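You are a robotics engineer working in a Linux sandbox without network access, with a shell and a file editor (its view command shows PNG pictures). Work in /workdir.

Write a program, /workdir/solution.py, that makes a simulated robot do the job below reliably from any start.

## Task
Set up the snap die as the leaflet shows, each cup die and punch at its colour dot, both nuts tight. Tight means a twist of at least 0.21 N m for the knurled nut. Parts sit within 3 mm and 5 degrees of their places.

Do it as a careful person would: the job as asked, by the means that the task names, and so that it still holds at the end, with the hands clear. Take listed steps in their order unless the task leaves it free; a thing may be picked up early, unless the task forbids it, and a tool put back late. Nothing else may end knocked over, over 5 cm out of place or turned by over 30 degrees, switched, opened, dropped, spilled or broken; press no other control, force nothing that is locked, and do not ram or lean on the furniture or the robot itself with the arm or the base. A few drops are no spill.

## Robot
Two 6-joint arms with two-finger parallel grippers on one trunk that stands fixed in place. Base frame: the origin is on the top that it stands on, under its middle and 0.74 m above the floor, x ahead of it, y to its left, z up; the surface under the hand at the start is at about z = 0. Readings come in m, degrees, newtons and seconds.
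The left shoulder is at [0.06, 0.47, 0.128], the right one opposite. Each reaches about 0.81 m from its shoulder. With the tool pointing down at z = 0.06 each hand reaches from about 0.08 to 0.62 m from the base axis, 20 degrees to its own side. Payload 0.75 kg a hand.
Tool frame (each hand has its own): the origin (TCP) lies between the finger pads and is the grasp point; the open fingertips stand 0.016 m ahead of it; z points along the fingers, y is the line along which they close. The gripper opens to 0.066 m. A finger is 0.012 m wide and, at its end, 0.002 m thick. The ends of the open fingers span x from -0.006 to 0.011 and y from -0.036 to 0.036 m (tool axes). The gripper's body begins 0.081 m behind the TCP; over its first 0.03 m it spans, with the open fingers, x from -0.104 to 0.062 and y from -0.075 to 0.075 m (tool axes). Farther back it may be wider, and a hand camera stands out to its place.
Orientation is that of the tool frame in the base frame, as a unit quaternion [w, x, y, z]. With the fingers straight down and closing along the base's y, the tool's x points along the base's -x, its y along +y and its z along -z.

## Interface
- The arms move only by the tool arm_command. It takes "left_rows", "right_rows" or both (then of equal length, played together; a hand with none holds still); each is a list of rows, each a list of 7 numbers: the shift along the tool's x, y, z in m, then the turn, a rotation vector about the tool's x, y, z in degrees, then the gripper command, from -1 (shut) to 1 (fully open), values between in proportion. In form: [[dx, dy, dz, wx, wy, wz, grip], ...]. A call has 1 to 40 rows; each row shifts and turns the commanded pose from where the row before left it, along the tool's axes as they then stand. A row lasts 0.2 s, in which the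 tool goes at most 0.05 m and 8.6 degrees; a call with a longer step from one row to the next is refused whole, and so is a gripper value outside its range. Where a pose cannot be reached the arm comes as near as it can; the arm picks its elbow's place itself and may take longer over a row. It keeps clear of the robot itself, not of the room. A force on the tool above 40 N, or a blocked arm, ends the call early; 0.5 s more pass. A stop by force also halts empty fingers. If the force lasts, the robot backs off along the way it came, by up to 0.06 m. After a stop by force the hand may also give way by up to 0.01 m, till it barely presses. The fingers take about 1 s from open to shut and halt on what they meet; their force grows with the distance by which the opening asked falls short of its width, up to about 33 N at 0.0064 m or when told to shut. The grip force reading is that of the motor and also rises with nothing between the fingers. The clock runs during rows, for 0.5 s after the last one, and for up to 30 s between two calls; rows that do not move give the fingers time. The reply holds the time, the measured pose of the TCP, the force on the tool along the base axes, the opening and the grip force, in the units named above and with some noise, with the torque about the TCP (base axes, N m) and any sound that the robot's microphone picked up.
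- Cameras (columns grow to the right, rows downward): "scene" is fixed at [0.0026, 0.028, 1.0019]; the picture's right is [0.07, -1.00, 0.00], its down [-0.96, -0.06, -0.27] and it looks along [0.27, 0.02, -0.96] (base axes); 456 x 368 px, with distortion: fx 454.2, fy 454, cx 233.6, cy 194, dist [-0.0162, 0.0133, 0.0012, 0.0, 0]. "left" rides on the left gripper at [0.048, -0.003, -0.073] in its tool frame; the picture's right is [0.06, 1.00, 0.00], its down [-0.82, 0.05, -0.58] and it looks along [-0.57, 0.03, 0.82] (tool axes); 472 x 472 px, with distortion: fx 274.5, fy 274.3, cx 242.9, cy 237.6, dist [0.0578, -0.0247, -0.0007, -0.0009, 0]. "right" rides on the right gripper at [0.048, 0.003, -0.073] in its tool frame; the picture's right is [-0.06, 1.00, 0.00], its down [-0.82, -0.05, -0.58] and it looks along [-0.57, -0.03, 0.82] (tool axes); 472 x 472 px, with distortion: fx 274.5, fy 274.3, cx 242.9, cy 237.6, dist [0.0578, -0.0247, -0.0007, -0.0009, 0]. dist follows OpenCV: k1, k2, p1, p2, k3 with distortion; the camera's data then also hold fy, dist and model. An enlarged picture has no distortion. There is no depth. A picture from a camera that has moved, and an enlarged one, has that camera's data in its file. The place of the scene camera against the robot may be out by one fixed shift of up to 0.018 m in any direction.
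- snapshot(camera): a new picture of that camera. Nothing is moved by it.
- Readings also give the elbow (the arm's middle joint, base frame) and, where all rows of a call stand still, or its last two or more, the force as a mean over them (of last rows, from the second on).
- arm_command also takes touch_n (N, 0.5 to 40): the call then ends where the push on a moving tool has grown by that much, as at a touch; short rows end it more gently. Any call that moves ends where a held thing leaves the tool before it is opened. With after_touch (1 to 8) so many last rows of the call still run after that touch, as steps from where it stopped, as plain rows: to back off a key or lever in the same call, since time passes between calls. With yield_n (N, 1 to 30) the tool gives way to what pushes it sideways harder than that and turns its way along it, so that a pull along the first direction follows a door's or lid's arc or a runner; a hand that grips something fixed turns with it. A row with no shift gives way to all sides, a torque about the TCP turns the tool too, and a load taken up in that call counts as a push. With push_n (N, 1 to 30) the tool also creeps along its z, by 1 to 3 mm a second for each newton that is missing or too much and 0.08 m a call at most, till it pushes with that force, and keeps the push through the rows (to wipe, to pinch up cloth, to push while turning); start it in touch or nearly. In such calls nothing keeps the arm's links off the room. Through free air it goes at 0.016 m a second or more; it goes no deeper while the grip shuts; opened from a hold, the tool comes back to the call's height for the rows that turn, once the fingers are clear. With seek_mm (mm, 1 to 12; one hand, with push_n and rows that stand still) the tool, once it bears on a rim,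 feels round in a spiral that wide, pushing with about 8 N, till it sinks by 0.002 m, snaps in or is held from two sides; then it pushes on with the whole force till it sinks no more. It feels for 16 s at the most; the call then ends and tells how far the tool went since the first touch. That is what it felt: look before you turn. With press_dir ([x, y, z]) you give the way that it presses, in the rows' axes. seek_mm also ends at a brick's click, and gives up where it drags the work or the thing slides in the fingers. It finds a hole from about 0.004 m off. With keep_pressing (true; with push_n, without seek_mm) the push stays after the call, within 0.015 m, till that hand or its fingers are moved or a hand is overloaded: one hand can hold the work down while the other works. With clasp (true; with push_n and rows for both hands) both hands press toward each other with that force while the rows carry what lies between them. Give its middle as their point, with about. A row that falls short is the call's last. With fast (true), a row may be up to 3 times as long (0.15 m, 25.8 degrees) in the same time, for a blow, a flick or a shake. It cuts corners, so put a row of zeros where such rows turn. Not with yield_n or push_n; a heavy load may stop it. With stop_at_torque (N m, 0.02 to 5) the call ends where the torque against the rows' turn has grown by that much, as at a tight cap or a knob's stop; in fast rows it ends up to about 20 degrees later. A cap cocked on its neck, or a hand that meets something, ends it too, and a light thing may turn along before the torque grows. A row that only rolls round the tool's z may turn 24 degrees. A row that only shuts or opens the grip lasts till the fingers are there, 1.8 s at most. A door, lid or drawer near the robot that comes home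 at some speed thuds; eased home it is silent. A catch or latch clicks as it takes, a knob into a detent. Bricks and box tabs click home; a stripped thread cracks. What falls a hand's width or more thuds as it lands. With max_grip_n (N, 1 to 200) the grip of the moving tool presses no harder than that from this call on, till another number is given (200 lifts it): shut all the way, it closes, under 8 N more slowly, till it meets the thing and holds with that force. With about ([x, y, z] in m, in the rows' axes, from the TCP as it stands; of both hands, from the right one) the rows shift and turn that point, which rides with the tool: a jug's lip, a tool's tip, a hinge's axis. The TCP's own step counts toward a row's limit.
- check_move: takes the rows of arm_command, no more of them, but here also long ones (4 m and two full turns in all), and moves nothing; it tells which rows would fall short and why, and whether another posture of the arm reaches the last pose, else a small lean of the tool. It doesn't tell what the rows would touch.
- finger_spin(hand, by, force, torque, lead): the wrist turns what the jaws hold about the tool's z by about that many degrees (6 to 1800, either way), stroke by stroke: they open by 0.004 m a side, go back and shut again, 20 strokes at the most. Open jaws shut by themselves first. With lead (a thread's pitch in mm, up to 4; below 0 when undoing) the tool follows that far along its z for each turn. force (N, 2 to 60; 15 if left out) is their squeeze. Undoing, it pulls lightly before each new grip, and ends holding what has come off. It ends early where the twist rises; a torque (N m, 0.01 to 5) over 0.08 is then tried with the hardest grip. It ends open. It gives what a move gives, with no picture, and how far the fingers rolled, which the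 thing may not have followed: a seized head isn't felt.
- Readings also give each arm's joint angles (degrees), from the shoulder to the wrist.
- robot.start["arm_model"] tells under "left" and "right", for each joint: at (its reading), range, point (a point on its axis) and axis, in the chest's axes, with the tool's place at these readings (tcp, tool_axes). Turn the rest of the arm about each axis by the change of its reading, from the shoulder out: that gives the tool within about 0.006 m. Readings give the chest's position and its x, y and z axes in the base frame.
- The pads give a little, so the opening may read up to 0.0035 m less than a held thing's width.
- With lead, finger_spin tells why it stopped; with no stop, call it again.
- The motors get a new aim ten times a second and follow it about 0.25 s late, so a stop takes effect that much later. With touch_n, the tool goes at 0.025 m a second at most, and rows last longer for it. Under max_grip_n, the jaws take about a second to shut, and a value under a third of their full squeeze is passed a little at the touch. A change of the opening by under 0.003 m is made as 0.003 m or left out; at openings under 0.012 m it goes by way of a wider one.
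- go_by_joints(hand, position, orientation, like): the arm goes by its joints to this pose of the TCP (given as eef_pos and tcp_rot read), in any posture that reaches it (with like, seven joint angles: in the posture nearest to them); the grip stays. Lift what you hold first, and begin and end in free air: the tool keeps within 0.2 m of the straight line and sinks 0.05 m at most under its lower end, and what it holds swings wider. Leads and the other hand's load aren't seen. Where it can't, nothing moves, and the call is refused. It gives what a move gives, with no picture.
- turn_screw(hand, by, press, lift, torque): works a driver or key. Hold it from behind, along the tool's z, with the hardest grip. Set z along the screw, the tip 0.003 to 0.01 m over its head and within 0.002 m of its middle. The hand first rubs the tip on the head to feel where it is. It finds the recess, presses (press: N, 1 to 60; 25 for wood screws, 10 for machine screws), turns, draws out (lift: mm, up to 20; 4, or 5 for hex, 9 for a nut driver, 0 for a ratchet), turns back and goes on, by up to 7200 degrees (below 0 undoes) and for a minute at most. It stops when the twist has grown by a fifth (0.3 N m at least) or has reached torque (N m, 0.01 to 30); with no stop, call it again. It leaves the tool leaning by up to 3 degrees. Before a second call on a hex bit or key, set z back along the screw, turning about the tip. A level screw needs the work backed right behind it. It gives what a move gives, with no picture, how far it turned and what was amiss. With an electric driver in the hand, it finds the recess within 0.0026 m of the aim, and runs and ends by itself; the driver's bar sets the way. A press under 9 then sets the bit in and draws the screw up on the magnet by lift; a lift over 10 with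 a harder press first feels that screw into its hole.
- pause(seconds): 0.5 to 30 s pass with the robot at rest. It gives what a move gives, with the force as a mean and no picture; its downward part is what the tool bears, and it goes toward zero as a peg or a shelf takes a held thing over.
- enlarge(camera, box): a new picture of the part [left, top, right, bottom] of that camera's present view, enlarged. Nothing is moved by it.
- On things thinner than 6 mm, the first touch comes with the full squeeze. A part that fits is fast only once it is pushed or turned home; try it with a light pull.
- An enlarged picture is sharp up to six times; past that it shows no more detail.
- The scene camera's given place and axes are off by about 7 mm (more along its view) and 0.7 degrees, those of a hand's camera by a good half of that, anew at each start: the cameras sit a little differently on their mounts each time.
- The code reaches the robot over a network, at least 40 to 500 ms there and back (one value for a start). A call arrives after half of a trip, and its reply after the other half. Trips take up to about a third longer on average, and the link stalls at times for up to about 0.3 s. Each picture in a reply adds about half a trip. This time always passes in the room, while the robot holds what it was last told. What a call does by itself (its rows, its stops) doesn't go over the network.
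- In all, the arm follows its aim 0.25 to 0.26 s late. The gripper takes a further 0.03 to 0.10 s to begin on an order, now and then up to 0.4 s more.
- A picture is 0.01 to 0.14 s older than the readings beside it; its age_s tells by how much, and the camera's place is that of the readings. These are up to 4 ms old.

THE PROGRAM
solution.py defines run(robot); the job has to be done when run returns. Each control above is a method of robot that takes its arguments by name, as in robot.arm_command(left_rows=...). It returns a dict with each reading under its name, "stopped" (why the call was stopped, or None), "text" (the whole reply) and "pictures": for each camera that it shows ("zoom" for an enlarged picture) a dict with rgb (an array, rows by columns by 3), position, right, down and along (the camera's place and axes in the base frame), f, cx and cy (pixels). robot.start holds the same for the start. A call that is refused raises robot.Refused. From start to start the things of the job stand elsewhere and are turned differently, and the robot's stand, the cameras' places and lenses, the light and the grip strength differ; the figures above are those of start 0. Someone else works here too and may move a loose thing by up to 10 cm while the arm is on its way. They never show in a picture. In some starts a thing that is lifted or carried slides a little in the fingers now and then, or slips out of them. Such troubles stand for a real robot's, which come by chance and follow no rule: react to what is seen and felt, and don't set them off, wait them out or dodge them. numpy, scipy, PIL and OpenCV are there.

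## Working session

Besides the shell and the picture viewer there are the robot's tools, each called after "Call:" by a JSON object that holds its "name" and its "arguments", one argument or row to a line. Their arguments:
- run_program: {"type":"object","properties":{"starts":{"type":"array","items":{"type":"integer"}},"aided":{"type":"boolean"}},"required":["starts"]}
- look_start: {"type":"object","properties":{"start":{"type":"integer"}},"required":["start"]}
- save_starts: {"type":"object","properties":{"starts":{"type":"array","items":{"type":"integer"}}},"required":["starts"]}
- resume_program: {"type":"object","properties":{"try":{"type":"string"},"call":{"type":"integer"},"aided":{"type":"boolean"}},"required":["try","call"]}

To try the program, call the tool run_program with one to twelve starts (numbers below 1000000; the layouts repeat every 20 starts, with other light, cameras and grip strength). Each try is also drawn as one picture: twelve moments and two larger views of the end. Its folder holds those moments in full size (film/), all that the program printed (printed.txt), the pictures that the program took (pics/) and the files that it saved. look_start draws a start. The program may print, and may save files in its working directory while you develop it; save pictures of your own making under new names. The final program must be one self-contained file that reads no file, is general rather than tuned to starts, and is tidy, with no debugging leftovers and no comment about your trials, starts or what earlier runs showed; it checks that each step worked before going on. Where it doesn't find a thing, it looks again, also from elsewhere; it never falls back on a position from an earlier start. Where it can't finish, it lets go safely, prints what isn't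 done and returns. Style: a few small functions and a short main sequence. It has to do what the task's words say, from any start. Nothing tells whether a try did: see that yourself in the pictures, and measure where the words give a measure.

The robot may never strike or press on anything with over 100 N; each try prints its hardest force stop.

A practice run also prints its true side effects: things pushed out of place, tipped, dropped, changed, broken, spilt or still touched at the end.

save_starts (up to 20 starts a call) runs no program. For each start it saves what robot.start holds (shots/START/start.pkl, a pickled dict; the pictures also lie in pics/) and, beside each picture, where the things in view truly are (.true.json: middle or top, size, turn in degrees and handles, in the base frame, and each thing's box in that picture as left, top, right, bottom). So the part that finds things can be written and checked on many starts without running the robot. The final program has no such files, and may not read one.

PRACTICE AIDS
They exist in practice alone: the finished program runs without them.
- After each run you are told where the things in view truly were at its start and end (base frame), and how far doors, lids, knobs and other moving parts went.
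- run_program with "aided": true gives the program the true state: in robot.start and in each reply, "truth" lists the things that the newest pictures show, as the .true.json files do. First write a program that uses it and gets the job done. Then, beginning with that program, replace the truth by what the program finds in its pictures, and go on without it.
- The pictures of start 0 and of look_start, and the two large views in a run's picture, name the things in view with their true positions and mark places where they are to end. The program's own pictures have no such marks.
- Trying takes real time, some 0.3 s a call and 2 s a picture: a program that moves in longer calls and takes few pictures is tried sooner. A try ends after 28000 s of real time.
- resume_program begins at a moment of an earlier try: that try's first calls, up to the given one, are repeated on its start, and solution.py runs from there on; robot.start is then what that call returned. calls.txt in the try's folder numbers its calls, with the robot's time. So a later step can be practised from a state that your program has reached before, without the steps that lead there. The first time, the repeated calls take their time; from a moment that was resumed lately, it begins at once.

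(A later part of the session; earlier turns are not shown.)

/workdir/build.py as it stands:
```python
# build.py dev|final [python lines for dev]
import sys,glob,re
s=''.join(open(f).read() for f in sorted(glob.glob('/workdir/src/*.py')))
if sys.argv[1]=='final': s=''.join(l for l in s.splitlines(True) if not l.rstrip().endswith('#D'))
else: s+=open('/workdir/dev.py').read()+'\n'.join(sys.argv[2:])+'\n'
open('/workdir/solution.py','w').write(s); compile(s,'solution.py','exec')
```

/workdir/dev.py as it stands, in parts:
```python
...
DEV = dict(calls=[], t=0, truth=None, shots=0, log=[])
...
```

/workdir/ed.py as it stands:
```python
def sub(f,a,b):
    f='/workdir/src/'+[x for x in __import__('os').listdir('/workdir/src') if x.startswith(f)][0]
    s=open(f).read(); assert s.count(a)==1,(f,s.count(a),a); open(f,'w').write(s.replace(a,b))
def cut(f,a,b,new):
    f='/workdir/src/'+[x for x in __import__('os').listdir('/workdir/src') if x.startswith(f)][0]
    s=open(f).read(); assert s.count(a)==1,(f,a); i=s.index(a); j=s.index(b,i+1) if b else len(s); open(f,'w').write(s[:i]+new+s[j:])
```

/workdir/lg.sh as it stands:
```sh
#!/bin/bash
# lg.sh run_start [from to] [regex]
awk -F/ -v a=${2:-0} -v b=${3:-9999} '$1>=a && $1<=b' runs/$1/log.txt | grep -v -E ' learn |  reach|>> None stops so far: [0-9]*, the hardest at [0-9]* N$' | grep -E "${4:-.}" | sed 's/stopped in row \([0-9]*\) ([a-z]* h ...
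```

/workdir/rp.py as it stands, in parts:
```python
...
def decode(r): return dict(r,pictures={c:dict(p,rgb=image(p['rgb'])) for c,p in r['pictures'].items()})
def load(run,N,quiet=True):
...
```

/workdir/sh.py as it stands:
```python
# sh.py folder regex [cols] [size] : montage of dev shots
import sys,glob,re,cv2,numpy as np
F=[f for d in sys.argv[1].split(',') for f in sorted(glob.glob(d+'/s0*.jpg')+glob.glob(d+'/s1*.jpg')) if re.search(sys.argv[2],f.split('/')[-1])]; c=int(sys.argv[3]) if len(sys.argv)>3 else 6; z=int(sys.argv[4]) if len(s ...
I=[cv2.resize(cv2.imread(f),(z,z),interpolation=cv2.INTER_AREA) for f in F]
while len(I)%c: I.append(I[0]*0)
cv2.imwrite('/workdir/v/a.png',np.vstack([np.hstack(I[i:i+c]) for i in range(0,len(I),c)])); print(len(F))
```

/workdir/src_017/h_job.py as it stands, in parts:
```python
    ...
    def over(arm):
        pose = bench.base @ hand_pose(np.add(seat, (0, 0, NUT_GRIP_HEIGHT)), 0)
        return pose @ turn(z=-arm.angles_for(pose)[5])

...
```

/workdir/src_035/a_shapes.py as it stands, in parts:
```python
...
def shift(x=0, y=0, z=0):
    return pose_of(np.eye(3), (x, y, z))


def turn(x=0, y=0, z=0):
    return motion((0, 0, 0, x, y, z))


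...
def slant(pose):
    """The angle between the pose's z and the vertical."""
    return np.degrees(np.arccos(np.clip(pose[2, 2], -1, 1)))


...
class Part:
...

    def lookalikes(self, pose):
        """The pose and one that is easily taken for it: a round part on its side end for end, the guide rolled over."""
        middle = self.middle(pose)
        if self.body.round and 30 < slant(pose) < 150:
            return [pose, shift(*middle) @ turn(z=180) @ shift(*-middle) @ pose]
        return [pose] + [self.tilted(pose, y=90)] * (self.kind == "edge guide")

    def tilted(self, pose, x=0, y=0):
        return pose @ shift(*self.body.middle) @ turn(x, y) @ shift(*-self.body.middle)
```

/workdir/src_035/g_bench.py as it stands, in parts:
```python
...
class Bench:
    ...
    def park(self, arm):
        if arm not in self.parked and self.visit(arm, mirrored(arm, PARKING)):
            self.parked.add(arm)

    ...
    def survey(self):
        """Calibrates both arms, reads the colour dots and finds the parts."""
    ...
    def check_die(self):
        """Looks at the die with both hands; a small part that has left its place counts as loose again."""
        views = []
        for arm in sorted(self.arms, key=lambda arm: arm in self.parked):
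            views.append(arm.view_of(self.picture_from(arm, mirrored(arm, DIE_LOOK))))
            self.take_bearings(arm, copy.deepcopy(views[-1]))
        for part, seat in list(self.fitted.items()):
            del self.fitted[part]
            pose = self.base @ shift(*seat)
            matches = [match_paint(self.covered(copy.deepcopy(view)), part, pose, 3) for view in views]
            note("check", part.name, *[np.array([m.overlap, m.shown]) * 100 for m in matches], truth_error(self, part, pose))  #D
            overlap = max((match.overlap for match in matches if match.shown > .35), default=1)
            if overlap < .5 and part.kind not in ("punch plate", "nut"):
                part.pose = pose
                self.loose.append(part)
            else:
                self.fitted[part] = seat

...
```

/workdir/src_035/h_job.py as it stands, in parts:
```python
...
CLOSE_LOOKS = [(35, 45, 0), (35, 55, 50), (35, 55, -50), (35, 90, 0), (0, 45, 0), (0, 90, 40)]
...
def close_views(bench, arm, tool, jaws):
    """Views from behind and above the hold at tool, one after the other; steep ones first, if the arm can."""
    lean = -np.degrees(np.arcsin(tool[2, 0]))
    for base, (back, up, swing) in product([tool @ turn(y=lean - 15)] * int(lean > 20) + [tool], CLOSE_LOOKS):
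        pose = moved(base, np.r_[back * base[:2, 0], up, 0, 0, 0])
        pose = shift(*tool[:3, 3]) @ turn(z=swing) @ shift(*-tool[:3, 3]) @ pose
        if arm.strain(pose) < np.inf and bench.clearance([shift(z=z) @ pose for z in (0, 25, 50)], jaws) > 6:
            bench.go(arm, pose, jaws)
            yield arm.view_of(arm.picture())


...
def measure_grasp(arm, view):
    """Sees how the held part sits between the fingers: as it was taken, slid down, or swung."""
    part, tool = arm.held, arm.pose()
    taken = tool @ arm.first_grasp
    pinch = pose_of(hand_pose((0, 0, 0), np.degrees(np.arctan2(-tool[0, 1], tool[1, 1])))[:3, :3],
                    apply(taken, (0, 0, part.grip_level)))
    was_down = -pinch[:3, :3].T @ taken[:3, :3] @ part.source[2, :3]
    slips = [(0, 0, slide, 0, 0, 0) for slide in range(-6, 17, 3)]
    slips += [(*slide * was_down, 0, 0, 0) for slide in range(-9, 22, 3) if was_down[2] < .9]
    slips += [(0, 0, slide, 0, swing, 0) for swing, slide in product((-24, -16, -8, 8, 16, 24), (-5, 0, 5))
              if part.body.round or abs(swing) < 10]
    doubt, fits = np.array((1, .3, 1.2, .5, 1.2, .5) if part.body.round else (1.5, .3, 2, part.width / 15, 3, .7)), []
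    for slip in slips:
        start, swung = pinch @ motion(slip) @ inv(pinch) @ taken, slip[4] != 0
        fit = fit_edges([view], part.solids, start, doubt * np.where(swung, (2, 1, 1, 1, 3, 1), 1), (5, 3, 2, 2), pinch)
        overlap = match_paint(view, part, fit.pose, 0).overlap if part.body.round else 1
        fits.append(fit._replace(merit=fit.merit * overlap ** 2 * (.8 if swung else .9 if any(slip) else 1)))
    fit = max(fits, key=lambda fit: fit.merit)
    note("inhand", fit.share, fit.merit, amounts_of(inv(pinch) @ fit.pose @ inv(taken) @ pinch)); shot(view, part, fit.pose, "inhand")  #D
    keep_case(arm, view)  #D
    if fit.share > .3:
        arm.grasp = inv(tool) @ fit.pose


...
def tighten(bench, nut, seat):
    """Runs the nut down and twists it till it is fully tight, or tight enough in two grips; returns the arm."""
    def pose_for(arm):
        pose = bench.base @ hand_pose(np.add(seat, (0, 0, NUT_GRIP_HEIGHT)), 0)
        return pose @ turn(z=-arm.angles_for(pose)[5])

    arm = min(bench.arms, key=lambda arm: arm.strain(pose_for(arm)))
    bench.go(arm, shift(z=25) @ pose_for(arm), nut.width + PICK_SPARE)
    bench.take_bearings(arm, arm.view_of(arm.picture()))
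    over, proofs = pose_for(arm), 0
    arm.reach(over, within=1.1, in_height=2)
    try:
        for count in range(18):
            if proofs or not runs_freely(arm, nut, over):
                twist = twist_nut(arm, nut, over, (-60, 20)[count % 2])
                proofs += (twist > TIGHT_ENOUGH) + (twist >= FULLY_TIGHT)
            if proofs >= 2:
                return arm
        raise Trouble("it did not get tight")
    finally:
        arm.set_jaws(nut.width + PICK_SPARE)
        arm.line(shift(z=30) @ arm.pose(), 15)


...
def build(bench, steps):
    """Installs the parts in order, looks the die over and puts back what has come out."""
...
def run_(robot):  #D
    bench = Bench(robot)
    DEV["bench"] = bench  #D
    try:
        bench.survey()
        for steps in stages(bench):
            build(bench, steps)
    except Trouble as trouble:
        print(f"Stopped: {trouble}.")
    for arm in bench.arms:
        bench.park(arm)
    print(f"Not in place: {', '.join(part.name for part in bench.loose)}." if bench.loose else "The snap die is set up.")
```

View /workdir/v/a.png

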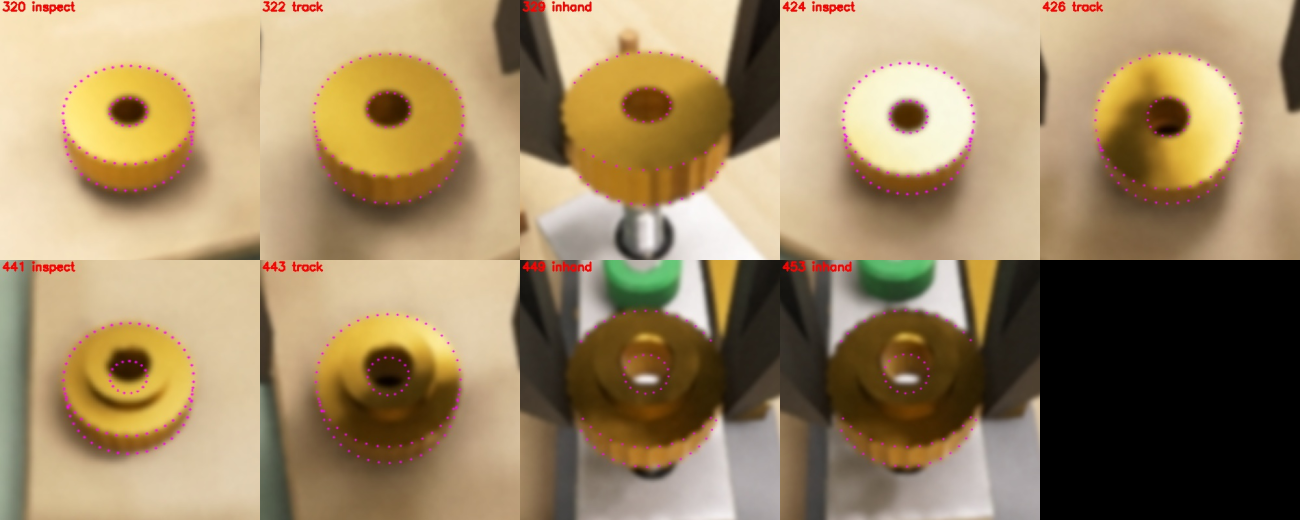

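```bash
cd /workdir && python - <<'E'
from ed import *
cut('a','    def lookalikes(self, pose):','    def tilted','''    def lookalikes(self, pose):
        """The pose and what is easily taken for it: a lying part end for end, a nut or the guide rolled over."""
        middle = self.middle(pose)
        if self.body.round and 30 < slant(pose) < 150:
            return [pose, shift(*middle) @ turn(z=180) @ shift(*-middle) @ pose]
        return [pose] + [self.tilted(pose, y=roll) for roll in {"nut": [180], "edge guide": [90]}.get(self.kind, [])]

''')
sub('h','for count in range(18):','for count in range(15):')
sub('h','''        bench.survey()
''','''        if "state" in DEV: return go_on(robot)  #D
        bench.survey()
''')
E
cat >> dev.py <<'E'
def as_module(G):
    import sys, types
    m = types.ModuleType('sol'); m.__dict__.update(G); sys.modules['sol'] = m
    for n in ('Bench', 'Arm', 'Part', 'Solid', 'Calibration'): G[n].__module__ = 'sol'
def go_on(robot):
    import base64, zlib
    as_module(globals()); bench, plan_, DEV['B'] = pickle.loads(zlib.decompress(base64.b64decode(DEV['state']))); DEV['bench'] = bench
    for arm in bench.arms: arm.robot = robot
    try:
        for steps in plan_:
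            if any(p not in bench.fitted for p, _, _ in steps): build(bench, steps)
    except Trouble as t: print('Stopped', t)
    for arm in bench.arms: bench.park(arm)
    print('loose', [p.name for p in bench.loose])
E
cat > mkres.py <<'E'
# mkres.py src run N : saves the program's state after N calls in state.txt
import rp,sys,glob,pickle,base64,zlib
def source(extra=''):
    G={}
    s=''.join(open(f).read() for f in sorted(glob.glob('/workdir/%s/*.py'%sys.argv[1])))+open('/workdir/dev.py').read()+'''
_stages=stages
def stages(b): DEV['plan']=_stages(b); return DEV['plan']
'''
    exec(compile(s,'x','exec'),G); return G
rp.source=source
G=rp.load('runs/'+sys.argv[2],int(sys.argv[3])); G['as_module'](G); b=G['bench']
for a in b.arms: a.robot=None; a.reply=None
open('state_%s_%s.txt'%(sys.argv[2],sys.argv[3]),'w').write("DEV['state']='%s'"%base64.b64encode(zlib.compress(pickle.dumps((b,G['DEV']['plan'],G['DEV']['B'])))).decode())
print(len(G['DEV']['calls']),[p.name for p in b.loose])
E
sed -i "s|else: s+=open('/workdir/dev.py').read()+'\\\\n'.join(sys.argv\[2:\])+'\\\\n'|else: s+=open('/workdir/dev.py').read()+'\\\\n'.join(open(a).read() if a.endswith('.txt') else a for a in sys.argv[2:])+'\\\\n'|" build.py; cat build.py | tail -2
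(python mkres.py src_035 035_start156 439 > o1 2>&1 &) ; W=150 ./lg.sh 035_start154 60 330 '==|inspect|move|lineup|lower|TROUBLE|seated|inhand' | head -70
```

```text
else: s+=open('/workdir/dev.py').read()+'\n'.join(open(a).read() if a.endswith('.txt') else a for a in sys.argv[2:])+'\n'
open('/workdir/solution.py','w').write(s); compile(s,'solution.py','exec')
63/198 seated 0.76 0.91 [0.3 -0.1 -0.7 0 0.1 0] E(0.1 0.3 0.1) t0:0
63/198 == red cup die [-77.6 264.7 25.5]
66/207 inspect 0.89 0.83 E(-0.1 1.3 -0.5) t0:0
66/207 move left True 0.34 [-74.8 266.8 38.5] [-0.1 0 -1.0] [-6.8 33.2 53.0] [-0.1 0 -1.0]
75/226 inhand 0.82 22.25 [0.2 0.1 -0.8 0.2 0 0]
75/226 lineup [-0.8 -0.6 -10.3 -0.1 -0.3 0.1] E(-0.2 -0.4 0.7) t0:1
80/237 inhand 0.82 21.74 [0.4 0.1 -1.0 0.1 0 0]
80/237 lineup [-0.1 -0.3 -0.6 0.1 0.1 -0.1] E(0.2 0.5 0.1) t0:0
81/240 lower True [-8.0 34.5 20.5] [-0.4 -0.4 -4.5]
85/246 seated 0.74 0.89 [-0.2 0.2 0.3 -0.1 -0.6 0] E(0.3 0.4 -0.3) t0:0
85/246 == yellow cup die [-174.5 148.8 6.5]
89/268 inspect 0.90 0.84 E(-4.3 3.5 -0.4) t180:180
89/268 move right False 15.29 [-174.2 147.6 22.2] [-0.7 0 -0.7] [-87.9 -127.1 28.2] [0.7 0 -0.7]
97/296 inhand 0.59 10.69 [-1.5 0 -2.4 0 1.4 -0.1]
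100/304 lower True [-93.0 -123.7 19.3] [-1.0 -1.6 0]
102/306 == yellow cup die [-80.9 -135.7 19.4]
105/323 inspect 0.91 0.85 E(-0.8 -1.1 -0.5) t87:90
105/323 move right True 7.38 [-77.0 -143.3 31.7] [-0.8 0 -0.6] [-17.4 0.4 50.4] [0.6 0 -0.8]
114/352 inhand 0.37 0.00 [-0.8 -0.1 -3.8 -0.1 -0.1 0]
114/352 lineup [-2.6 1.7 -14.3 0.2 0.2 0.9] E(-2.3 1.6 6.9) t0:2
117/358 inhand 0.31 0.00 [-5.6 -0.1 -1.1 -0.1 -0.4 0]
117/358 lineup [4.5 0.8 3.0 -0.2 -0.3 0.1] E(-7.5 1.8 4.9) t0:2
121/366 inhand 0.33 0.00 [-5.9 0.1 -1.6 0 -0.2 0]
121/366 lineup [-0.5 -0.4 -1.1 -0.1 0.2 0.2] E(-7.8 1.6 4.6) t0:1
122/368 lower True [-8.4 5.4 35.2] [1.2 0.7 0.9]
124/372 inhand 0.40 0.00 [-1.2 -0.2 -3.3 -0.1 1.1 0]
124/372 lineup [-7.1 -4.0 -13.6 -1.0 1.8 0.2] E(-3.5 1.8 6.1) t2:1
129/383 inhand 0.45 0.00 [-5.4 0 -0.3 0 -0.1 0]
129/383 lineup [3.4 -0.5 2.1 -0.3 -1.1 0.2] E(-7.4 1.7 3.1) t1:3
132/389 inhand 0.20 -0.00 [-0.7 -0.1 -5.3 -0.1 -0.5 0]
132/389 lineup [-0.5 -0.1 0.2 0 -0.2 0.2] E(-7.7 1.2 2.9) t0:2
133/392 lower True [-7.3 4.5 34.0] [0.3 -0.8 2.0]
135/396 inhand 0.23 -0.00 [-0.4 -0.6 -4.2 -0.4 -0.1 0]
135/396 lineup [-2.2 -2.2 -10.9 -1.1 0.4 -0.1] E(-7.3 1.3 3.1) t1:1
140/407 inhand 0.39 0.00 [-5.7 -0.1 -0.7 -0.1 -0.5 0]
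140/407 lineup [0.5 0.6 0.9 0.1 -0.5 0] E(-7.6 1.2 3.2) t1:2
141/409 lower True [-8.4 3.9 34.3] [-0.2 -0.6 2.2]
143/414 inhand 0.32 0.00 [-1.0 0 -3.8 -0.1 -0.2 0]
143/414 lineup [-8.3 -2.9 -16.7 -1.6 0.9 -0.2] E(-3.0 1.9 7.2) t2:1
145/417 inhand 0.36 0.00 [-5.6 0 0.3 0 0.1 0]
145/417 lineup [4.0 -0.3 2.8 -0.6 0.3 0] E(-7.4 1.4 2.4) t1:2
150/428 inhand 0.19 -0.00 [-0.1 -0.6 -5.2 -0.3 -0.2 0]
150/428 lineup [-1.3 0 -0.3 -0.3 -0.1 0.1] E(-8.3 1.4 3.0) t0:2
153/434 inhand 0.17 -0.00 [-0.4 -0.4 -4.9 -0.3 -0.2 0]
153/434 lineup [0.4 -0.2 0.2 0 -0.1 0.1] E(-7.8 1.2 2.5) t0:2
154/436 lower True [-7.6 4.3 33.4] [1.5 0 2.6]
156/440 inhand 0.28 -0.00 [-0.9 -0.1 -3.8 -0.1 -0.1 0]
156/440 lineup [-2.3 -2.6 -12.4 -1.3 0.5 0.1] E(-7.1 1.7 2.6) t1:1
159/446 inhand 0.30 0.00 [-5.6 0 -0.9 0 -0.3 0]
159/446 lineup [-0.3 -0.5 -0.4 -0.1 -0.4 -0.1] E(-7.9 1.8 4.1) t0:2
160/448 lower True [-9.0 4.5 34.6] [1.5 0.2 0.5]
162/453 inhand 0.22 -0.00 [-0.3 -0.6 -4.7 -0.3 0 0]
162/453 lineup [-2.0 -3.6 -14.3 -1.2 0.8 0.1] E(-7.6 1.7 3.9) t1:1
166/461 inhand 0.22 -0.00 [0.1 -0.3 -5.1 -0.1 -0.2 0]
166/461 lineup [-0.3 0.3 -0.7 -0.2 -0.1 0.1] E(-8.1 1.9 3.9) t0:2
167/463 lower True [-7.5 5.4 34.5] [1.1 0.8 1.5]
169/468 inhand 0.33 0.00 [-1.0 0 -3.9 -0.1 -0.2 0]
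169/468 lineup [-7.5 -3.2 -15.6 -1.4 0.7 0.1] E(-2.7 1.5 6.9) t2:1
174/478 inhand 0.42 0.00 [-5.4 0.3 -0.5 0 -0.1 -0.1]
174/478 lineup [2.9 -0.3 3.0 0 0.1 -0.1] E(-7.2 1.1 2.9) t0:2
176/482 inhand 0.42 0.00 [-5.7 0.2 0.1 0 0.2 -0.1]
176/482 lineup [0.7 0.4 -0.1 0 0.3 0.1] E(-8.1 1.5 3.3) t0:2
177/484 lower True [-8.4 3.5 33.8] [0.4 0.7 1.4]
179/488 inhand 0.30 0.00 [-1.0 0 -4.2 -0.1 -0.1 0]
179/488 lineup [-7.0 -4.0 -17.5 -1.2 0.4 0.1] E(-2.9 1.2 7.0) t1:1
183/496 inhand 0.44 0.00 [-5.8 0.2 -0.5 0.1 0 -0.1]
183/496 lineup [4.3 0.4 3.1 -0.3 0.1 0.1] E(-7.3 0.9 2.8) t0:2
185/500 inhand 0.21 -0.00 [0.2 -0.2 -5.4 0 -0.2 0]
185/500 lineup [0.6 0.4 0.6 -0.1 0 -0.3] E(-7.6 1.3 3.8) t0:2
186/502 lower True [-8.0 4.6 34.3] [0.7 -0.8 2.4]
```

```bash
cd /workdir && python sh.py runs/035_start154 's0(09[7]|10[5-9]|11[0-7]|129|132)_(inspect|track|inhand)' 4 330; W=150 ./lg.sh 035_start154 105 114 'track|grasp|lifted';  W=150 ./lg.sh 035_start154 187 400 '==|inspect|move|TROUBLE|seated' | head -14
```

```text
7
107/337 track 0.71 E(-1.6 -1.5 -0.6) t88:90
109/341 grasp [-0.2 -0.9 -2.1 -0.3 -0.1 -0.1]
110/342 grasp [-0.6 -0.7 -0.2 -0.2 0.1 0.1]
112/345 lifted 18.30 [-4.5 0 27.1]
215/564 TROUBLE it did not go in
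223/584 == yellow cup die [-83.5 -138.2 18.2]
225/598 inspect 0.93 0.87 E(0.2 -1.7 -0.4) t88:90
225/598 move right True 7.45 [-77.3 -143.2 31.7] [-0.8 0 -0.6] [-20.1 2.3 51.8] [0.6 0 -0.8]
318/807 seated 0.78 0.00 [-0.1 0.4 -3.3 -0.5 -0.2 0] E(-2.2 2.0 0.5) t0:0
320/811 seated 0.80 0.00 [-0.1 -0.3 -5.1 0.4 -0.1 0] E(-1.6 1.6 0.5) t0:0
320/811 == edge guide [-205.4 -47.9 1.8]
323/825 inspect 0.83 0.77 E(-1.6 1.1 -0.1) t0:0
323/825 move right True 0.07 [-203.5 -47.1 19.4] [0 0 -1.0] [26.3 5.0 54.5] [0 0 -1.0]
340/859 seated 0.75 0.88 [0.8 0.3 -0.4 -0.2 0.6 0.2] E(-1.9 0.8 0.7) t0:0
340/859 == spring [162.6 295.8 30.6]
344/871 inspect 0.76 0.70 E(-0.4 -0.2 -0.4) t0:0
344/871 move left True 0.07 [164.4 295.8 46.1] [0 0 -1.0] [-6.4 86.7 71.7] [0 0 -1.0]
362/910 seated 0.54 0.72 [-0.2 0 -0.4 0.5 -1.3 0] E(0.1 0.7 -0.3) t0:0
```

View /workdir/v/a.png

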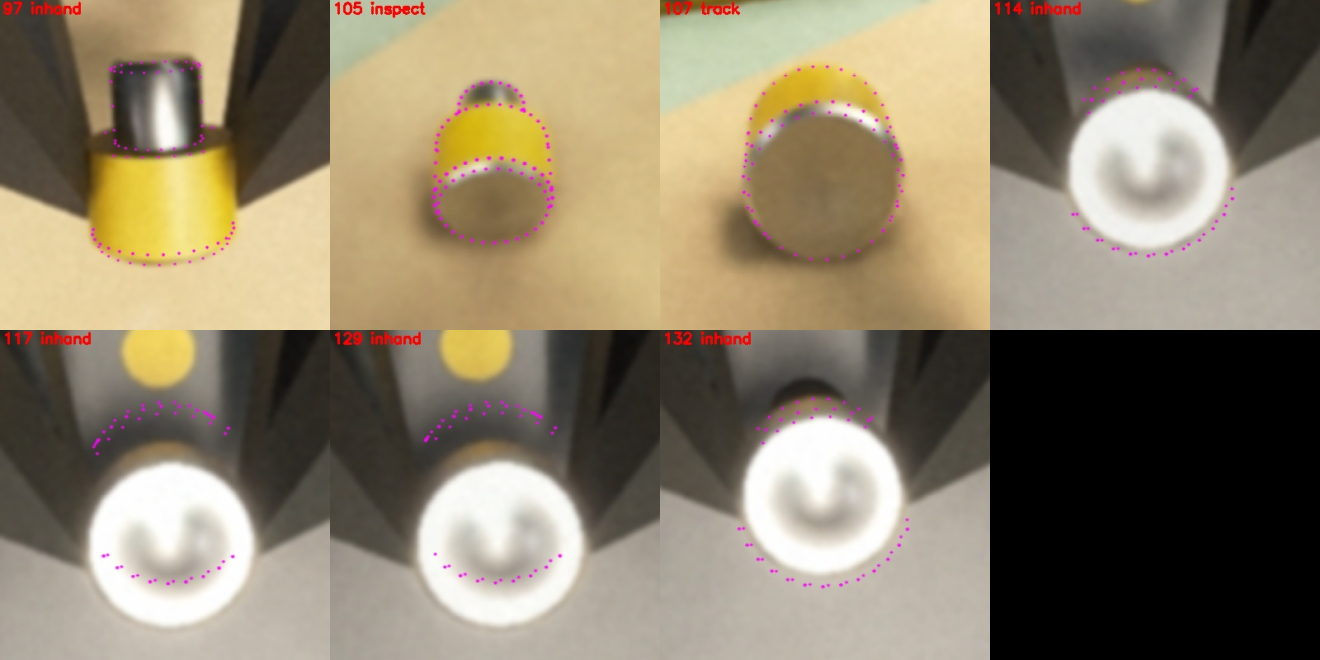

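```bash
cd /workdir && cat o1; python - <<'E'
from ed import *
sub('g','''            if overlap < .5 and part.kind not in ("punch plate", "nut"):
                part.pose = pose
''','''            if overlap < .5 - .15 * part.doubts and part.kind not in ("punch plate", "nut"):
                part.pose, part.doubts = pose, part.doubts + 1
''')
sub('h','''    """Views from behind and above the hold at tool, one after the other; steep ones first, if the arm can."""''','''    """Views from behind and above the hold at tool, one after the other; first those neither flat nor from overhead."""''')
sub('h','''product([tool @ turn(y=lean - 15)] * int(lean > 20) + [tool], CLOSE_LOOKS):''','''product(bases, CLOSE_LOOKS):''')
sub('h','''    lean = -np.degrees(np.arcsin(tool[2, 0]))
''','''    lean = -np.degrees(np.arcsin(tool[2, 0]))
    bases = [tool] if -10 < lean < 20 else [tool @ turn(y=lean - np.clip(lean, 0, 15)), tool]
''')
sub('h','merit=fit.merit * overlap ** 2 *','merit=fit.merit * (overlap + .1) ** 2 *')
E
cat t42.py
```

```text
import rp,pickle,sys,numpy as np,cv2
G=rp.source(); globals().update(G); DEV['replay']='/workdir/v/r/'
run='runs/028_start128'; rp.RUN[0]=run
st,calls=pickle.load(open(run+'/calls.pkl','rb'))
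class A: pass
for c in pickle.load(open(run+'/cases.pkl','rb')):
    if c['call']<189: continue
    a=A(); a.held=Part(c['kind'],c['colour']); a.first_grasp=c['first']; a.pose=lambda:c['tool']; a.grasp=a.first_grasp
    pic=rp.decode(calls[c['call']-1][2])['pictures'][c['side']]
    v=View(pic,c['camera'],c['white']); v.mask_fingers(c['tool'],c['opening'])
    DEV['truth']=c['truth']; DEV['B']=c['B']
    for s in (90,-90):
        a.held.source=turn(x=s); measure_grasp(a,v); print(c['call'],s,truth_error(None,a.held,c['tool']@a.grasp))
```

```bash
cd /workdir; cat o1; ls state_* 2>/dev/null; wc -l src/*.py; diff -r src src_035; ls runs | tail -15
```

```text
  254 src/a_shapes.py
  219 src/b_view.py
   79 src/c_model.py
  185 src/d_find.py
  213 src/e_arm.py
  141 src/f_plan.py
  199 src/g_bench.py
  383 src/h_job.py
 1673 total
diff -r src/a_shapes.py src_035/a_shapes.py
245c245
<         """The pose and what is easily taken for it: a lying part end for end, a nut or the guide rolled over."""
---
>         """The pose and one that is easily taken for it: a round part on its side end for end, the guide rolled over."""
249c249
<         return [pose] + [self.tilted(pose, y=roll) for roll in {"nut": [180], "edge guide": [90]}.get(self.kind, [])]
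---
>         return [pose] + [self.tilted(pose, y=90)] * (self.kind == "edge guide")
diff -r src/g_bench.py src_035/g_bench.py
173,174c173,174
<             if overlap < .5 - .15 * part.doubts and part.kind not in ("punch plate", "nut"):
<                 part.pose, part.doubts = pose, part.doubts + 1
---
>             if overlap < .5 and part.kind not in ("punch plate", "nut"):
>                 part.pose = pose
diff -r src/h_job.py src_035/h_job.py
11c11
<     """Views from behind and above the hold at tool, one after the other; first those neither flat nor from overhead."""
---
>     """Views from behind and above the hold at tool, one after the other; steep ones first, if the arm can."""
13,14c13
<     bases = [tool] if -10 < lean < 20 else [tool @ turn(y=lean - np.clip(lean, 0, 15)), tool]
<     for base, (back, up, swing) in product(bases, CLOSE_LOOKS):
---
>     for base, (back, up, swing) in product([tool @ turn(y=lean - 15)] * int(lean > 20) + [tool], CLOSE_LOOKS):
91c90
<         fits.append(fit._replace(merit=fit.merit * (overlap + .1) ** 2 * (.8 if swung else .9 if any(slip) else 1)))
---
>         fits.append(fit._replace(merit=fit.merit * overlap ** 2 * (.8 if swung else .9 if any(slip) else 1)))
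263c262
<         for count in range(15):
---
>         for count in range(18):
375d373
<         if "state" in DEV: return go_on(robot)  #D
032_start128
033_start128
034_start128
035_start131
035_start140
035_start142
035_start146
035_start147
035_start148
035_start149
035_start154
035_start155
035_start156
035_start168
035_start174
```

```bash
cd /workdir; ps aux | grep -v grep | grep python | head; cat mkres.py; cat src/h_job.py
```

```text
# mkres.py src run N : saves the program's state after N calls in state.txt
import rp,sys,glob,pickle,base64,zlib
def source(extra=''):
    G={}
    s=''.join(open(f).read() for f in sorted(glob.glob('/workdir/%s/*.py'%sys.argv[1])))+open('/workdir/dev.py').read()+'''
_stages=stages
def stages(b): DEV['plan']=_stages(b); return DEV['plan']
'''
    exec(compile(s,'x','exec'),G); return G
rp.source=source
G=rp.load('runs/'+sys.argv[2],int(sys.argv[3])); G['as_module'](G); b=G['bench']
for a in b.arms: a.robot=None; a.reply=None
open('state_%s_%s.txt'%(sys.argv[2],sys.argv[3]),'w').write("DEV['state']='%s'"%base64.b64encode(zlib.compress(pickle.dumps((b,G['DEV']['plan'],G['DEV']['B'])))).decode())
print(len(G['DEV']['calls']),[p.name for p in b.loose])
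# ---------------------------------------------------------------- handling a part

# How far back, up and round from a hold the hand goes for a close look.
CLOSE_LOOKS = [(35, 45, 0), (35, 55, 50), (35, 55, -50), (35, 90, 0), (0, 45, 0), (0, 90, 40)]
NUT_GRIP_HEIGHT = 22
# Twists as the wrist reads them, with about 0.05 N m of its own friction: what will do, and what is aimed at.
TIGHT_ENOUGH, FULLY_TIGHT = .29, .36


def close_views(bench, arm, tool, jaws):
    """Views from behind and above the hold at tool, one after the other; first those neither flat nor from overhead."""
    lean = -np.degrees(np.arcsin(tool[2, 0]))
    bases = [tool] if -10 < lean < 20 else [tool @ turn(y=lean - np.clip(lean, 0, 15)), tool]
    for base, (back, up, swing) in product(bases, CLOSE_LOOKS):
        pose = moved(base, np.r_[back * base[:2, 0], up, 0, 0, 0])
        pose = shift(*tool[:3, 3]) @ turn(z=swing) @ shift(*-tool[:3, 3]) @ pose
        if arm.strain(pose) < np.inf and bench.clearance([shift(z=z) @ pose for z in (0, 25, 50)], jaws) > 6:
            bench.go(arm, pose, jaws)
            yield arm.view_of(arm.picture())


def inspect(bench, arm, part, tool):
    """Takes a close look at the part; if it isn't there, sees whether it lies nearby."""
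    views = []
    for view in close_views(bench, arm, tool, FULL_OPENING):
        views.append(bench.covered(view, part))
        kept = track(view, part, 10)
        others = [other for other in sightings([view], part, part.middle(), 45) if bench.has_room(part, other.pose)]
        found = max([kept._replace(score=kept.score + .06)] + others, key=lambda sighting: sighting.score)
        note("inspect", found.score, kept.score, truth_error(bench, part, settled(view, part, found.pose))); shot(view, part, found.pose, "inspect")  #D
        if found.score > .55:
            part.pose = settled(view, part, found.pose)
            return
        if len(views) == 3 or len(views) == 2 and found.score < .25:
            break
    bench.mistakes.append((part.name, part.middle()))
    part.pose = None
    bench.find(views)
    raise Trouble("it is not where it was")


def pick_up(bench, arm, part, hold):
    part.bad_holds.append(hold.tool)
    bench.go(arm, shift(z=24) @ hold.tool, hold.jaws)
    view = bench.covered(arm.view_of(arm.picture()), part)
    found = track(view, part, 8)
    note("track", found.score, truth_error(bench, part, settled(view, part, found.pose))); shot(view, part, found.pose, "track")  #D
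    if found.score > .45:
        part.pose = settled(view, part, found.pose)
    elif found.score < .2:
        raise Trouble("it is not under the hand")
    change = shift(*part.middle() - part.middle(hold.pose)) if part.body.round else part.pose @ inv(hold.pose)
    tool, pose = change @ hold.tool, change @ hold.pose
    arm.reach(shift(z=14) @ tool, (3, 0, 12), 1.2)
    arm.line(shift(z=1) @ tool, 6, touch_n=12)
    note("grasp", gap(arm.pose(), tool))  #D
    if gap(arm.pose(), tool)[2] < -2:
        arm.sink(.5 - gap(arm.pose(), tool)[2], 10, 3)
        note("grasp", gap(arm.pose(), tool))  #D
    if gap(arm.pose(), tool)[2] < -3.5:
        raise Trouble("the fingers met something")
    grasp = inv(arm.pose()) @ pose
    centred = (inv(tool) @ pose @ shift(z=part.grip_level))[:3, :3], apply(grasp, (0, 0, part.grip_level)) * (1, 0, 1)
    arm.set_jaws(0)
    if not arm.fits_jaws(part):
        arm.set_jaws(hold.jaws)
        raise Trouble("the grip missed")
    arm.held, part.pose, part.source, part.bad_holds, part.doubts = part, None, pose, [], 0
    arm.grasp = arm.first_grasp = pose_of(*centred) @ shift(z=-part.grip_level)
    arm.line(shift(z=30) @ arm.pose(), 10)
    note("lifted", arm.opening, amounts_of(arm.grasp)[:3])  #D
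    arm.check_grip()


def measure_grasp(arm, view):
    """Sees how the held part sits between the fingers: as it was taken, slid down, or swung."""
    part, tool = arm.held, arm.pose()
    taken = tool @ arm.first_grasp
    pinch = pose_of(hand_pose((0, 0, 0), np.degrees(np.arctan2(-tool[0, 1], tool[1, 1])))[:3, :3],
                    apply(taken, (0, 0, part.grip_level)))
    was_down = -pinch[:3, :3].T @ taken[:3, :3] @ part.source[2, :3]
    slips = [(0, 0, slide, 0, 0, 0) for slide in range(-6, 17, 3)]
    slips += [(*slide * was_down, 0, 0, 0) for slide in range(-9, 22, 3) if was_down[2] < .9]
    slips += [(0, 0, slide, 0, swing, 0) for swing, slide in product((-24, -16, -8, 8, 16, 24), (-5, 0, 5))
              if part.body.round or abs(swing) < 10]
    doubt, fits = np.array((1, .3, 1.2, .5, 1.2, .5) if part.body.round else (1.5, .3, 2, part.width / 15, 3, .7)), []
    for slip in slips:
        start, swung = pinch @ motion(slip) @ inv(pinch) @ taken, slip[4] != 0
        fit = fit_edges([view], part.solids, start, doubt * np.where(swung, (2, 1, 1, 1, 3, 1), 1), (5, 3, 2, 2), pinch)
        overlap = match_paint(view, part, fit.pose, 0).overlap if part.body.round else 1
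        fits.append(fit._replace(merit=fit.merit * (overlap + .1) ** 2 * (.8 if swung else .9 if any(slip) else 1)))
    fit = max(fits, key=lambda fit: fit.merit)
    note("inhand", fit.share, fit.merit, amounts_of(inv(pinch) @ fit.pose @ inv(taken) @ pinch)); shot(view, part, fit.pose, "inhand")  #D
    keep_case(arm, view)  #D
    if fit.share > .3:
        arm.grasp = inv(tool) @ fit.pose


def held_at(arm, attitude, place):
    """The tool's pose that has the held part at this place, in this attitude."""
    return pose_of(attitude[:3, :3], place) @ inv(arm.grasp)


def foot_level(arm):
    return arm.held.bottom(arm.pose() @ arm.grasp)


def line_up(bench, arm, attitude, place):
    """Brings the held part over a place on the die, by sight."""
    def goal(up=0, back=0):
        return bench.base @ held_at(arm, attitude, place + (-back, 0, up))

    if arm.held.kind == "punch plate":
        arm.travel(goal(20, 55))
        bench.take_bearings(arm, arm.view_of(arm.picture()))
    arm.travel(goal(12))
    for _ in range(4):
        view = arm.view_of(arm.picture())
        measure_grasp(arm, view)
        bench.take_bearings(arm, view)
        error = gap(arm.pose() @ arm.grasp, goal() @ arm.grasp)
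        note("lineup", error, truth_held(bench, arm))  #D
        if norm(error * (1, 1, .25, .5, .5, .7)) < 1.1:
            break
        if error[2] > 4 or norm(error[3:]) > 4:
            arm.approach(goal(10))
        arm.reach(goal(), arm.grasp[:3, 3])
        arm.check_grip()


def lower(arm, level, force):
    """Moves straight down till the held part's foot is at the level or touches something."""
    arm.sink(foot_level(arm) - level, force)
    note("lower", arm.reply["stopped"] is not None, (arm.pose() @ arm.grasp)[:3, 3], np.array(arm.reply[arm.side + "_wrist_force"]))  #D
    arm.check_grip()


def let_go(arm):
    part = arm.held
    part.pose, arm.held = arm.pose() @ arm.grasp, None
    arm.set_jaws(part.width + RELEASE_SPARE)
    arm.line(shift(z=30) @ arm.pose(), 15)


def insert(bench, arm, attitude, seat):
    """Lowers the held part onto its seat; tells whether it went on. Where it meets a rim it looks and tries again,
    later a little to one side."""
    part = arm.held
    for x, y in [(0, 0)] * 3 + [(1, 0), (-1, 0), (0, 1), (0, -1), (1.3, 1.3), (-1.3, -1.3), (-1.3, 1.3), (1.3, -1.3)]:
        line_up(bench, arm, attitude, np.array([seat[0] + x, seat[1] + y, part.entry_level + 5]))
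        lower(arm, bench.base[2, 3] + part.release_level, 8)
        if part.caught_level - 2 < foot_level(arm) < part.entry_level - 4:
            lower(arm, bench.base[2, 3] + part.release_level, 10)
        if foot_level(arm) <= part.caught_level:
            return True
    return False


def set_down(arm, goal):
    arm.travel(shift(z=25) @ goal @ inv(arm.grasp))
    measure_grasp(arm, arm.view_of(arm.picture()))
    arm.reach(shift(z=7) @ goal @ inv(arm.grasp), within=1)
    lower(arm, arm.held.bottom(goal) - 4, 6)
    let_go(arm)


def push_free(bench, part):
    """Pushes a part that the fingers can't get round to a better place."""
    things = bench.things(part)
    pushes = filter(None, (push_from(bench.arms, part, way, things) for way in ways_out(part, things)[:12]))
    for arm, start, end in islice(pushes, 1):
        note("push", arm.side, start[:3, 3], start[2, :3], end[:3, 3] - start[:3, 3])  #D
        bench.go(arm, shift(z=30) @ start, 0)
        arm.reach(shift(z=20) @ start, FINGERTIPS, 1.2)
        if arm.line(start, 6, touch_n=15):
            arm.line(end, 6, touch_n=20)
            part.pose = shift(*gap(start, arm.pose())[:2] / 2) @ part.pose
        note("pushed", gap(start, arm.pose()), np.array(arm.reply[arm.side + "_wrist_force"]), truth_error(bench, part, part.pose))  #D
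        arm.line(shift(*gap(end, start)[:2] / 5, 30) @ arm.pose(), 15)


def sits_at(part, pose, place, across, up):
    """Whether the part at pose is that near to its place, either way round, and no higher than by up."""
    ends = np.outer((1, -1), (0, 0, 6) if part.body.round else (0, .7 * part.body.half[1], 0)) + part.body.middle
    seen, meant = apply(pose, ends), apply(place, ends)
    errors = [seen - meant] + [seen - meant[::-1]] * (part.kind not in ("cup die", "punch", "nut"))
    return any(norm(error[:, :2], axis=1).max() < across and -up - 3 < error[:, 2].min() <= error[:, 2].max() < up
               for error in errors)


def is_seated(bench, arm, part, seat):
    """Looks whether the part sits at its seat, all the way down. If not, its pose is what was seen of it."""
    above = pose_of(arm.pose()[:3, :3], apply(bench.base, seat + (0, 0, part.grip_level + 12)))
    # A spring's coils make its height hard to see, and polished brass may be lost in the glare.
    leeway, votes = (8 if part.kind == "spring" else 3) + part.doubts, .5 * (part.kind == "nut")
    part.pose = None
    for view in islice(close_views(bench, arm, above, arm.jaws), 4):
        bench.take_bearings(arm, copy.deepcopy(view))
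        bench.covered(view, part)
        place = bench.base @ shift(*seat)
        fit = max((fit_edges([view], part.solids, shift(z=up) @ place, (.4, .4, 3, .7, .7, .7)) for up in (0, 4, 8, 14)),
                  key=lambda fit: fit.merit - .2 * norm(fit.pose[:3, 3] - place[:3, 3]))
        found = rate([view], part, fit)
        note("seated", fit.share, found.score, gap(place, fit.pose), truth_error(bench, part, place)); shot(view, part, fit.pose, "seated")  #D
        if found.score + fit.share > .8:
            part.pose, votes = fit.pose, votes + (1 if sits_at(part, fit.pose, place, 2.5, leeway) else -1)
        elif part.kind == "cup die":
            found = cocked(view, part, place @ shift(z=part.entry_level - part.seat_level))
            if found.score > .6 and slant(found.pose) > 10:
                part.pose, votes = found.pose, votes - 1
        if not -1.5 < votes < 1:
            break
    part.doubts += votes <= 0
    return votes > 0


def grip_nut(arm, nut, over, wrist, aside=0):
    """Turns the open hand to this wrist angle and takes a fresh grip on the nut. The jaws centre the hand on it,
    which corrects over, the pose above its post."""
    arm.set_jaws(nut.width + PICK_SPARE)
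    arm.roll(wrist - arm.angles[5])
    goal = over @ turn(z=arm.angles[5] - arm.angles_for(over)[5]) @ shift(x=-aside)
    arm.reach(goal, within=1.1, in_height=2)
    arm.relax()
    arm.set_jaws(0)
    note("  grip", gap(arm.pose(), goal)[:3], arm.opening, arm.reply[arm.side + "_gripper_force"], arm.twist, nut_truth(arm))  #D
    if not arm.fits_jaws(nut):
        raise Trouble("the grip missed it on its post")
    over[:2, 3] += .6 * goal[:2, 1] * apply(inv(goal), arm.pose()[:3, 3])[1]


def runs_freely(arm, nut, over):
    """Gives the nut one long stroke; tells whether it went all the way without the twist rising."""
    grip_nut(arm, nut, over, -150)
    free = arm.roll(300, stop_at_torque=.12)
    note("stroke", arm.angles[5] + 150, free, gap(arm.pose(), over)[:3], arm.opening, arm.twist, nut_truth(arm))  #D
    return free


def twist_nut(arm, nut, over, wrist):
    """Twists the nut a few degrees at a time; returns the highest twist."""
    grip_nut(arm, nut, over, wrist, aside=2)
    twists = [0]
    while len(twists) < 14 and max(twists) < FULLY_TIGHT and not TIGHT_ENOUGH < max(twists) > twists[-1] + .06:
        arm.roll(3)
        twists.append(arm.twist)
    note("twist", np.array(twists) * 100, gap(arm.pose(), over)[:3], nut_truth(arm))  #D
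    return max(twists)


def tighten(bench, nut, seat):
    """Runs the nut down and twists it till it is fully tight, or tight enough in two grips; returns the arm."""
    def pose_for(arm):
        pose = bench.base @ hand_pose(np.add(seat, (0, 0, NUT_GRIP_HEIGHT)), 0)
        return pose @ turn(z=-arm.angles_for(pose)[5])

    arm = min(bench.arms, key=lambda arm: arm.strain(pose_for(arm)))
    bench.go(arm, shift(z=25) @ pose_for(arm), nut.width + PICK_SPARE)
    bench.take_bearings(arm, arm.view_of(arm.picture()))
    over, proofs = pose_for(arm), 0
    arm.reach(over, within=1.1, in_height=2)
    try:
        for count in range(15):
            if proofs or not runs_freely(arm, nut, over):
                twist = twist_nut(arm, nut, over, (-60, 20)[count % 2])
                proofs += (twist > TIGHT_ENOUGH) + (twist >= FULLY_TIGHT)
            if proofs >= 2:
                return arm
        raise Trouble("it did not get tight")
    finally:
        arm.set_jaws(nut.width + PICK_SPARE)
        arm.line(shift(z=30) @ arm.pose(), 15)


def carry(bench, part, seat):
    """Takes the part one move nearer to its seat; returns the arm that has put it on, if one has."""
    move = plan(bench.arms, part, bench.base @ shift(*seat), bench.things(part))
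    if not move.arm:
        push_free(bench, part)
        raise Trouble("the fingers could not get at it")
    arm = move.arm
    note("move", arm.side, move.to_seat, move.cost, move.pick.tool[:3, 3], move.pick.tool[2, :3], move.place.tool[:3, 3], move.place.tool[2, :3])  #D
    goal = pose_of((move.place.tool @ inv(move.pick.tool) @ move.pick.pose)[:3, :3], move.place.pose[:3, 3])
    pick_up(bench, arm, part, move.pick)
    if not move.to_seat:
        return set_down(arm, goal)
    if not insert(bench, arm, inv(bench.base) @ goal, seat):
        raise Trouble("it did not go in")
    let_go(arm)
    return arm


def attempt(bench, part, seat):
    """Looks at the part and does the next thing that it needs; tells whether it sits right now."""
    move = plan(bench.arms, part, bench.base @ shift(*seat), bench.things(part))
    arm = move.arm or bench.arms[int(part.middle()[1] < 0)]
    inspect(bench, arm, part, move.pick.tool if move.arm else hand_pose(part.middle() + (0, 0, 20), -60 * arm.sign))
    if not sits_at(part, part.pose, bench.base @ shift(*seat), 3.5, 12 if part.kind == "nut" else 2.5):
        arm = carry(bench, part, seat)
    if arm and part.kind == "nut":
        arm = tighten(bench, part, seat)
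    if arm and not is_seated(bench, arm, part, seat):
        raise Trouble("it does not sit right")
    return arm is not None


def free_hands(bench):
    """After a trouble: puts what a hand still holds back where it came from, and notes where a part was lost."""
    for arm, tries in product(bench.arms, range(4)):
        if arm.held and not arm.fits_jaws(arm.held):
            arm.held.last_place, arm.held = arm.pose()[:3, 3], None
        elif arm.held and tries < 3:
            with suppress(Trouble):
                set_down(arm, arm.held.source)
        elif arm.held:
            arm.sink(foot_level(arm), 12)
            let_go(arm)


def install(bench, part, x, y):
    seat = np.array([x, y, part.seat_level], float)
    for _ in range(12):
        if part.pose is None:
            bench.search(part)
        try:
            part.last_place = part.middle()
            note("==", part.name, part.last_place)  #D
            if attempt(bench, part, seat):
                bench.loose.remove(part)
                bench.fitted[part] = seat
                return
        except Trouble as trouble:
            print(f"{part.name}: {trouble}")
            note("TROUBLE", trouble)  #D
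            free_hands(bench)
    raise Trouble(f"the {part.name} could not be put in its place")


def stages(bench):
    """The leaflet's steps in their order, each a part with its place: those under the plate, then the rest."""
    def parts(kind):
        return sorted((part for part in bench.loose if part.kind == kind),
                      key=lambda part: 0 if part.pose is None else -part.pose[1, 3])

    return ([(part, DIE_X, bench.dots[part.colour]) for part in parts("cup die")]
            + [(parts("edge guide")[0], PIN_X, 0)]
            + [(part, DIE_X, y) for part, y in zip(parts("spring"), POST_YS)],
            [(parts("punch plate")[0], DIE_X, 0)]
            + [(part, DIE_X, bench.dots[part.colour]) for part in parts("punch")]
            + [(part, DIE_X, y) for part, y in zip(parts("nut"), POST_YS)])


def build(bench, steps):
    """Installs the parts in order, looks the die over and puts back what has come out."""
    for _ in range(3):
        for part, x, y in steps:
            if part.kind == DEV.get("stop"): raise Trouble("dev stop")  #D
            if part.kind not in DEV.get("only", part.kind): bench.fitted.setdefault(part, np.array([0, 0, -500.])); continue  #D
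            if part not in bench.fitted:
                install(bench, part, x, y)
        bench.check_die()
        if all(part in bench.fitted for part, _, _ in steps):
            return
    raise Trouble("a part does not stay in its place")


def run(robot):
    try: return run_(watch(robot))  #D
    except Exception: note("CRASH", traceback.format_exc()); print("CRASH", traceback.format_exc()[-300:]); return  #D
    finally: finish()  #D
def run_(robot):  #D
    bench = Bench(robot)
    DEV["bench"] = bench  #D
    try:
        if "state" in DEV: return go_on(robot)  #D
        bench.survey()
        for steps in stages(bench):
            build(bench, steps)
    except Trouble as trouble:
        print(f"Stopped: {trouble}.")
    for arm in bench.arms:
        bench.park(arm)
    print(f"Not in place: {', '.join(part.name for part in bench.loose)}." if bench.loose else "The snap die is set up.")
```

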